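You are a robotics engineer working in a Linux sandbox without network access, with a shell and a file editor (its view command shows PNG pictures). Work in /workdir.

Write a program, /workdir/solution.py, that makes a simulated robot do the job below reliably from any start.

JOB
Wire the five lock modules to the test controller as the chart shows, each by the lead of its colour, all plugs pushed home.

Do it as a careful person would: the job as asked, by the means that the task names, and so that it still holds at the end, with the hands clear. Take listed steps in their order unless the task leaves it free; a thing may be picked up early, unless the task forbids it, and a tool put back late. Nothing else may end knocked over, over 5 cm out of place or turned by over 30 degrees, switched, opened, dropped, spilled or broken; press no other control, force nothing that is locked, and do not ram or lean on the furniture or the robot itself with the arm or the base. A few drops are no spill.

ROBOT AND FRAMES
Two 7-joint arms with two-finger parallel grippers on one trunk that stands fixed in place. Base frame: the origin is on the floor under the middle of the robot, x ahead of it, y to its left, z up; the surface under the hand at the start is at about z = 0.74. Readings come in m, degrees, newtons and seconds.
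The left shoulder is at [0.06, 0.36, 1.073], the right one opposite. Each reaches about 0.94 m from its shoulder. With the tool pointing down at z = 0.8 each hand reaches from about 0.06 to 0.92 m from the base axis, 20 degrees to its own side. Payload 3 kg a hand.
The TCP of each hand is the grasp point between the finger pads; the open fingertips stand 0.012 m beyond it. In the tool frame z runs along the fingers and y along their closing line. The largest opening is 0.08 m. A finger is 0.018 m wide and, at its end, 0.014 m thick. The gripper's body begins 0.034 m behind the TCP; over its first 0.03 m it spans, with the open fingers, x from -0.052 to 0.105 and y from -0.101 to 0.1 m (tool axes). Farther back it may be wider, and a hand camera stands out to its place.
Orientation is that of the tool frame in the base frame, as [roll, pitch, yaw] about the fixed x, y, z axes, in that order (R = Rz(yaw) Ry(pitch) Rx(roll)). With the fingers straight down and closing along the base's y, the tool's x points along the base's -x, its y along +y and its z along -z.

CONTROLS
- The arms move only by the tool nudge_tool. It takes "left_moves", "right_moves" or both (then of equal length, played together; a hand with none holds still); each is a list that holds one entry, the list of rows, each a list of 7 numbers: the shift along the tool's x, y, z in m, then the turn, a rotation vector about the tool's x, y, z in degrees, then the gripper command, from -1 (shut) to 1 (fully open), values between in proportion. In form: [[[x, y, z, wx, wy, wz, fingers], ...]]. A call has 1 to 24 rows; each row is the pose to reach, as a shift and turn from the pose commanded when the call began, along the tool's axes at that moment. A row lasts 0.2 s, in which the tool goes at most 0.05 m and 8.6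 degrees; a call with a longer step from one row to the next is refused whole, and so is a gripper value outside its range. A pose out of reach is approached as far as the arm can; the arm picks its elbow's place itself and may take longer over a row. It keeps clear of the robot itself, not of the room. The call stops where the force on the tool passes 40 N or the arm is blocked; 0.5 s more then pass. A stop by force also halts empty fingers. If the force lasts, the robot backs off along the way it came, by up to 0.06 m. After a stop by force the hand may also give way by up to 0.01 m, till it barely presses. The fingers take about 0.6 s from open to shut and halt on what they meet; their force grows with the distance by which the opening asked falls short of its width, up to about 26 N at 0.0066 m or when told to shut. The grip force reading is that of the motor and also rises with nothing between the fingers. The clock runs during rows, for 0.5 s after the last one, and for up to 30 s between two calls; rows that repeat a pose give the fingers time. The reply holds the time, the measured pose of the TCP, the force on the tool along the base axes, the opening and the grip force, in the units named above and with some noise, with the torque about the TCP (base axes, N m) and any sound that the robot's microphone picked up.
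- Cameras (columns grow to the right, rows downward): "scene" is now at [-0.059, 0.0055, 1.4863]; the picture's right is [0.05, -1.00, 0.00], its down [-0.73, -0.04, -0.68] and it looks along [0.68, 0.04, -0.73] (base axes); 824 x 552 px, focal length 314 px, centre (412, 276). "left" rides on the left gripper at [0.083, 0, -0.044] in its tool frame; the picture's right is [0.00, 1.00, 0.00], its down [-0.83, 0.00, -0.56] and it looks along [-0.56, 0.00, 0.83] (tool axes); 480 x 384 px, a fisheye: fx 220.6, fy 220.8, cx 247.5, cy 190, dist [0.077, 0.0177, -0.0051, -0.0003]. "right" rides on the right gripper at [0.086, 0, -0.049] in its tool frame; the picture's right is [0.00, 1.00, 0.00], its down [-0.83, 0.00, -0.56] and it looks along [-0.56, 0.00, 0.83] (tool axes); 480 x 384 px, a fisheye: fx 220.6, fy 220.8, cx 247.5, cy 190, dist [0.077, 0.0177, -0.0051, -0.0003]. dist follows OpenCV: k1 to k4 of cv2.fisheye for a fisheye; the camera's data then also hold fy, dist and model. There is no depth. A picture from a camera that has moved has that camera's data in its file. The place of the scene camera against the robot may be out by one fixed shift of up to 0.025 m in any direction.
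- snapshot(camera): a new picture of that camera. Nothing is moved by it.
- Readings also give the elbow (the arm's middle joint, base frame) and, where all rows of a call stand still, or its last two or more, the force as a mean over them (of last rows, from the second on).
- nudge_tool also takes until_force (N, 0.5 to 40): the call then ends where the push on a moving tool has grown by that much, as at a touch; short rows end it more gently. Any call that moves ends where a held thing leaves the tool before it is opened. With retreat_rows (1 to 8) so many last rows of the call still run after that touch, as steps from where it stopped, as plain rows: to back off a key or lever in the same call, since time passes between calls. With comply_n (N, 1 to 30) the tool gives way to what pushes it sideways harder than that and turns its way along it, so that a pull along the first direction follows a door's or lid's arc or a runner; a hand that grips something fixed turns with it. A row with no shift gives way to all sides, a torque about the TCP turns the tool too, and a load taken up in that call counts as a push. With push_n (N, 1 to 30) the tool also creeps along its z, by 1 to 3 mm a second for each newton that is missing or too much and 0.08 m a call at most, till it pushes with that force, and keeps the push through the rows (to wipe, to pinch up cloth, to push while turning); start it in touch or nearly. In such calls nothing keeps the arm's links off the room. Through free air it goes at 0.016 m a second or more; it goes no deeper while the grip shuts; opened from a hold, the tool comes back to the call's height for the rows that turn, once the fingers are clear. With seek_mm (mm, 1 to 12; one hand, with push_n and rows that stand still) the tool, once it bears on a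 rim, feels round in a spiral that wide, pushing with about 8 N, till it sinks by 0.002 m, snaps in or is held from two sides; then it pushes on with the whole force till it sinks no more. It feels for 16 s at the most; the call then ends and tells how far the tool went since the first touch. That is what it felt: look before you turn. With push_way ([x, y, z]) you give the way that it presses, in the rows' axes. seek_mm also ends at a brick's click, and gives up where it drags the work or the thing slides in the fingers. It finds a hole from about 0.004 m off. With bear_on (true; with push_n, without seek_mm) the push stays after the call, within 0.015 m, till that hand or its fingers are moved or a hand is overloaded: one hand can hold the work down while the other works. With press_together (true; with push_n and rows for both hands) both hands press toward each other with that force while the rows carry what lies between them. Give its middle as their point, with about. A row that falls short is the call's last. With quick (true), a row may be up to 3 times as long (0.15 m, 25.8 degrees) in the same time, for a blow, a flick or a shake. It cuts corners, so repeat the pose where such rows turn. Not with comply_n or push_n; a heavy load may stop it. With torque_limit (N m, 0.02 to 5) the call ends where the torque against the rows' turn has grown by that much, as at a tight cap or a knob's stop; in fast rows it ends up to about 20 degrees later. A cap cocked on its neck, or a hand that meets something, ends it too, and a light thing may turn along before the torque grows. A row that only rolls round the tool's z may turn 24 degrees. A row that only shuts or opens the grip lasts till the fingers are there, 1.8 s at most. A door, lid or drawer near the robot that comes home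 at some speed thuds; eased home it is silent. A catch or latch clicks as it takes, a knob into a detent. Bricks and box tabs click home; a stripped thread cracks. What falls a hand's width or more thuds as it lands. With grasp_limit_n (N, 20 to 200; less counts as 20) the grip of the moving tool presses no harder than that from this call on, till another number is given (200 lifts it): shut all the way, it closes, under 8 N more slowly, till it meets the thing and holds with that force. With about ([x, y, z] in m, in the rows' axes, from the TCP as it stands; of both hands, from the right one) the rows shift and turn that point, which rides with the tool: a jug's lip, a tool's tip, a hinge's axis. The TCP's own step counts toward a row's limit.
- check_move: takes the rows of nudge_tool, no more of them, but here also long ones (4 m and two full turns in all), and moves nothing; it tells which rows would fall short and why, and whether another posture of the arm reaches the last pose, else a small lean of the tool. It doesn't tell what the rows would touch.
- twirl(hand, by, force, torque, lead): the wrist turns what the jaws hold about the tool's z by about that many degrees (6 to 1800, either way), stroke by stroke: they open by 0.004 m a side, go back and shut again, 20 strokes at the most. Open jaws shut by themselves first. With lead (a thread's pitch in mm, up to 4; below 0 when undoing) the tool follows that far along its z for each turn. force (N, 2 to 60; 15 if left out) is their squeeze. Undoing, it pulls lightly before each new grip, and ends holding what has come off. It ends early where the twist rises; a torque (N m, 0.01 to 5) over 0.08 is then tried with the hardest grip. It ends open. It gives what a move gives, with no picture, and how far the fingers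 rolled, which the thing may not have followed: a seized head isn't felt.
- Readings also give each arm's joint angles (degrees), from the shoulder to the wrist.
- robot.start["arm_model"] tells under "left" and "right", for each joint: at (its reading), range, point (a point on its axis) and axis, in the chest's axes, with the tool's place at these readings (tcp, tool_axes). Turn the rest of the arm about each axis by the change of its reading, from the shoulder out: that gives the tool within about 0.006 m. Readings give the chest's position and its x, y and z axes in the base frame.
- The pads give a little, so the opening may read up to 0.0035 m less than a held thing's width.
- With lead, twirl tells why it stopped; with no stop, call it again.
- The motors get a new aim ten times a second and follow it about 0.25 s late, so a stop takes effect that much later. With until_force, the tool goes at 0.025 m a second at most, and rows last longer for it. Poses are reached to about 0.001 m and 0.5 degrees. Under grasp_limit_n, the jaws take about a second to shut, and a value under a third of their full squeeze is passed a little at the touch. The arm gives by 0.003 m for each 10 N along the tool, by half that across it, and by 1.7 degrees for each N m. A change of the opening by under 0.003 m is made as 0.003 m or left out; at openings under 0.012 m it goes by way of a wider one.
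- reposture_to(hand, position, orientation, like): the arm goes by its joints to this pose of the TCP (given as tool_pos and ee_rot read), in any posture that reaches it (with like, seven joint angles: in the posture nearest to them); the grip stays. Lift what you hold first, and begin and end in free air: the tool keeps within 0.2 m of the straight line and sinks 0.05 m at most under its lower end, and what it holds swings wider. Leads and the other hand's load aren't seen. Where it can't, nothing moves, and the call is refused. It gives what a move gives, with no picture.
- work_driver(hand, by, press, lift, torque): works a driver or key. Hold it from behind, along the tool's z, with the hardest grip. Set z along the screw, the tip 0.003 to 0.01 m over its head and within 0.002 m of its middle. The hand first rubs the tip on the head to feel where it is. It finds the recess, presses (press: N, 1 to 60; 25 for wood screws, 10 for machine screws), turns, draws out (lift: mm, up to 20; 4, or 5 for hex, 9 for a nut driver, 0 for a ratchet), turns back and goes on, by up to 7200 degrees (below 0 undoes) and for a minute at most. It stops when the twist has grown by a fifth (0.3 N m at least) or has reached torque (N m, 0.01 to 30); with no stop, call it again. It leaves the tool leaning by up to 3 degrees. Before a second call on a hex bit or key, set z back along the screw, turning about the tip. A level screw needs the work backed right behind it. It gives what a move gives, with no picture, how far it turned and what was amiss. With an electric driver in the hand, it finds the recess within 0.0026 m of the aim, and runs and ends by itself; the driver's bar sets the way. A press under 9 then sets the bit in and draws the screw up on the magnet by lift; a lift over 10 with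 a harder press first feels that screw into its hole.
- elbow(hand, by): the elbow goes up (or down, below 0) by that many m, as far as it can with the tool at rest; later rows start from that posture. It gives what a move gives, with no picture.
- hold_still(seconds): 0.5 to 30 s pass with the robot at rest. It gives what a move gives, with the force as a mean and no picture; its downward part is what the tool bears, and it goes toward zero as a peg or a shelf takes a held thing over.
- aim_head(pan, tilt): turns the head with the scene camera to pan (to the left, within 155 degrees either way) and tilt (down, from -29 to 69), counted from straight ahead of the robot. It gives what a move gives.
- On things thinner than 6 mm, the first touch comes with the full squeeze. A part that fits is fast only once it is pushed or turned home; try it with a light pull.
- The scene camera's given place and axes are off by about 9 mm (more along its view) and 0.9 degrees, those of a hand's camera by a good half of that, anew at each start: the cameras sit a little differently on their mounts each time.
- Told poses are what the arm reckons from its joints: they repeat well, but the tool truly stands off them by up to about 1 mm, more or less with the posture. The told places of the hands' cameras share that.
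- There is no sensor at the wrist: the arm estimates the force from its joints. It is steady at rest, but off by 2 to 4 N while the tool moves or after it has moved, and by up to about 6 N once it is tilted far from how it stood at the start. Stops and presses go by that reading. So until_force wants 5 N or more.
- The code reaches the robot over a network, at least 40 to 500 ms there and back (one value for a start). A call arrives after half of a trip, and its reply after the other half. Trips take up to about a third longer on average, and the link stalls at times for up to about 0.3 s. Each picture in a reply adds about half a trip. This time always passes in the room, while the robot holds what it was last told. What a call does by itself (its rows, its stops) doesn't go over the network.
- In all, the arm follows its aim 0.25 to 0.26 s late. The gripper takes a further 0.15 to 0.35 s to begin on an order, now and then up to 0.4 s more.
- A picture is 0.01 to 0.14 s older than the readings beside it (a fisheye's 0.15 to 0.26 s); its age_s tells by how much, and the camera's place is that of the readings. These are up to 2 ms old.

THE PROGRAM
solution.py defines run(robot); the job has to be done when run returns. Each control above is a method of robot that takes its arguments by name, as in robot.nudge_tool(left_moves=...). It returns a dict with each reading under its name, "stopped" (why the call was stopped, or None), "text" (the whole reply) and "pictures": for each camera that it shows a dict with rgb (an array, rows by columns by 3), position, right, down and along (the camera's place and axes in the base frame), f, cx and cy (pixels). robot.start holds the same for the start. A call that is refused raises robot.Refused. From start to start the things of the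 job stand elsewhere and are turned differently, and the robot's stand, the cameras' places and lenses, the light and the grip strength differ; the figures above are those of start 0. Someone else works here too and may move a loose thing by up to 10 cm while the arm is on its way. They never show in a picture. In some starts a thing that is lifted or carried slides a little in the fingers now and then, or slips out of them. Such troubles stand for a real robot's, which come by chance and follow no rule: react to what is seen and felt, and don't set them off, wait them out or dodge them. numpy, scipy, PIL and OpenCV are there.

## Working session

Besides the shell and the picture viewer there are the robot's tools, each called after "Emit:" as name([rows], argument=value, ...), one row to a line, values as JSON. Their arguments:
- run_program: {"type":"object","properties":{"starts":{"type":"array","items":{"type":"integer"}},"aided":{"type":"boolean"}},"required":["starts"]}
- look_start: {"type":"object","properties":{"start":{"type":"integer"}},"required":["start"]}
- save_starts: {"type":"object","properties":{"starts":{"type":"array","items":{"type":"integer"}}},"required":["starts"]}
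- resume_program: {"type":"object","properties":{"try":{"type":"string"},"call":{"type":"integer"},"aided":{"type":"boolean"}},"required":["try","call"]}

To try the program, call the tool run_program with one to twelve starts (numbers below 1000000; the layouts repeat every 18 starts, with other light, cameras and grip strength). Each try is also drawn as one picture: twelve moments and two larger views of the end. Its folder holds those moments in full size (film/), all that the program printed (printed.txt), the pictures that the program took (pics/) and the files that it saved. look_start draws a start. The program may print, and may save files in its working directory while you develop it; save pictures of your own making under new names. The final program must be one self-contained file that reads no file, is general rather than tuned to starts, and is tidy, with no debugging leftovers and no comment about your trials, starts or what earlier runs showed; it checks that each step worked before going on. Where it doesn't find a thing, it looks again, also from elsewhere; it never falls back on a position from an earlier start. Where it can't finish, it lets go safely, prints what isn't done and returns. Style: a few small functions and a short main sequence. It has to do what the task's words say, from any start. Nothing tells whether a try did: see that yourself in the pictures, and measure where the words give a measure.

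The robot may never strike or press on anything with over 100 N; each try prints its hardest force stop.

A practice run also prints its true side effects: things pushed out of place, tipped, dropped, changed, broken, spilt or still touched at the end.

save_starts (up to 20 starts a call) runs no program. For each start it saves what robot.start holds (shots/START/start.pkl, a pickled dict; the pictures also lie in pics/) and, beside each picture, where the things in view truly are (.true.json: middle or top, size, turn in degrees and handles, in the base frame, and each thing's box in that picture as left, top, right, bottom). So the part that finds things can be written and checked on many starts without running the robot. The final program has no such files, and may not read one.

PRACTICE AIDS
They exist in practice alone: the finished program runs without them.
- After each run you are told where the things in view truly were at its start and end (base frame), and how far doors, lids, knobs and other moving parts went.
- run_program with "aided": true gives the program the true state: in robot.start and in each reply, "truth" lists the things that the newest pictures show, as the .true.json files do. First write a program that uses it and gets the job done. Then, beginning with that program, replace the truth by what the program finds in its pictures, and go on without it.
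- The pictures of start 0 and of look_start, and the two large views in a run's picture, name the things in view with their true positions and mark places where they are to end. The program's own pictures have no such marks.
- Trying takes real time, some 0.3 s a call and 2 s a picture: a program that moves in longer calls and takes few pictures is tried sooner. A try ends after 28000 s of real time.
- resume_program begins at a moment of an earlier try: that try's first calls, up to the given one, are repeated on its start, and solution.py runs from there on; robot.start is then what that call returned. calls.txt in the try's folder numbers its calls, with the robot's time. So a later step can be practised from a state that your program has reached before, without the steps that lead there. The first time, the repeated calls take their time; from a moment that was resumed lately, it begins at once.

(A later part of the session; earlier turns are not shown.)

View /workdir/runs/034_start215/film.png

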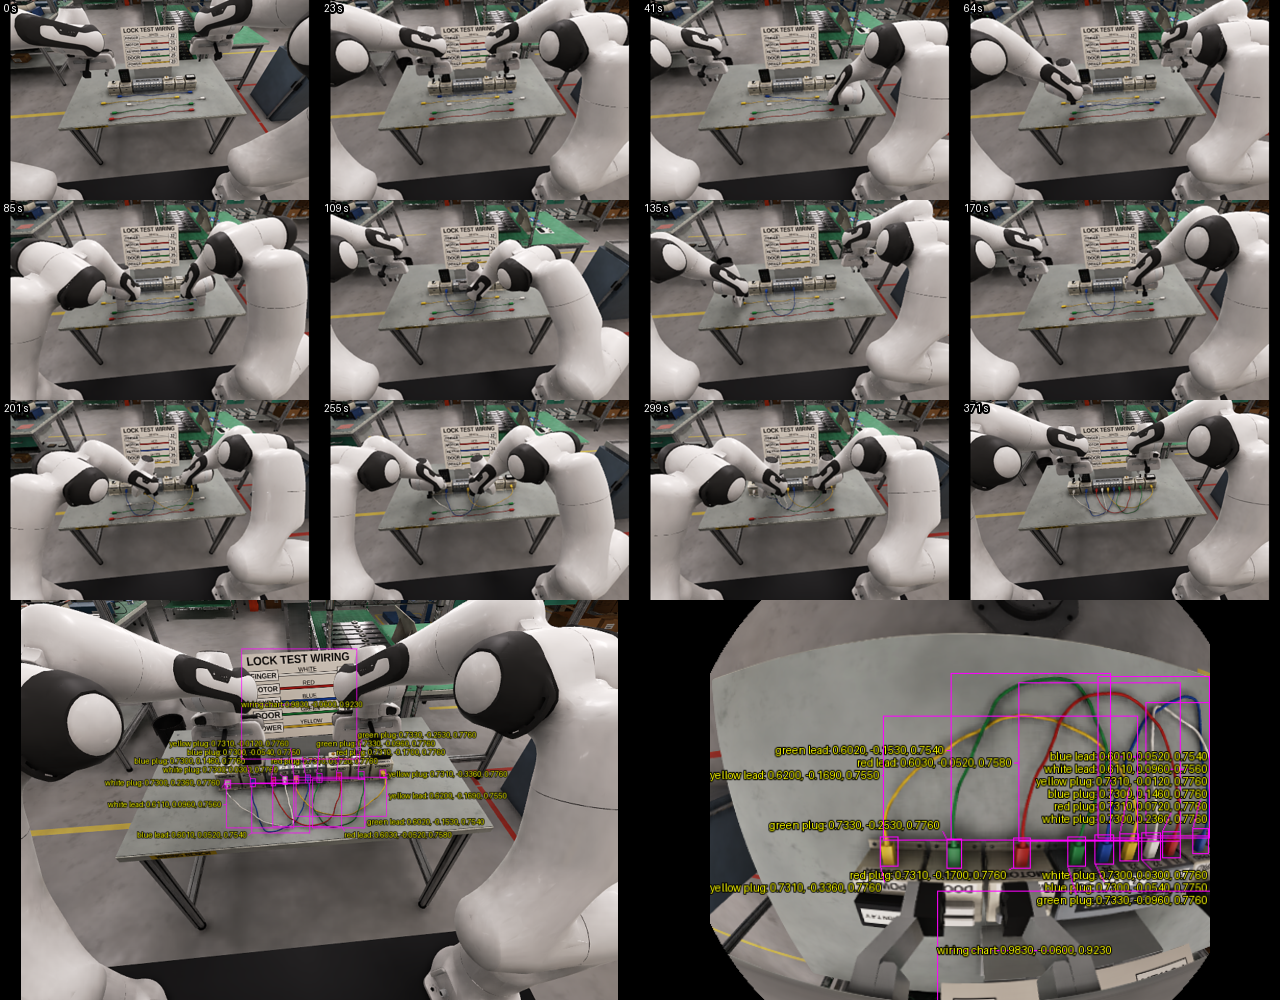

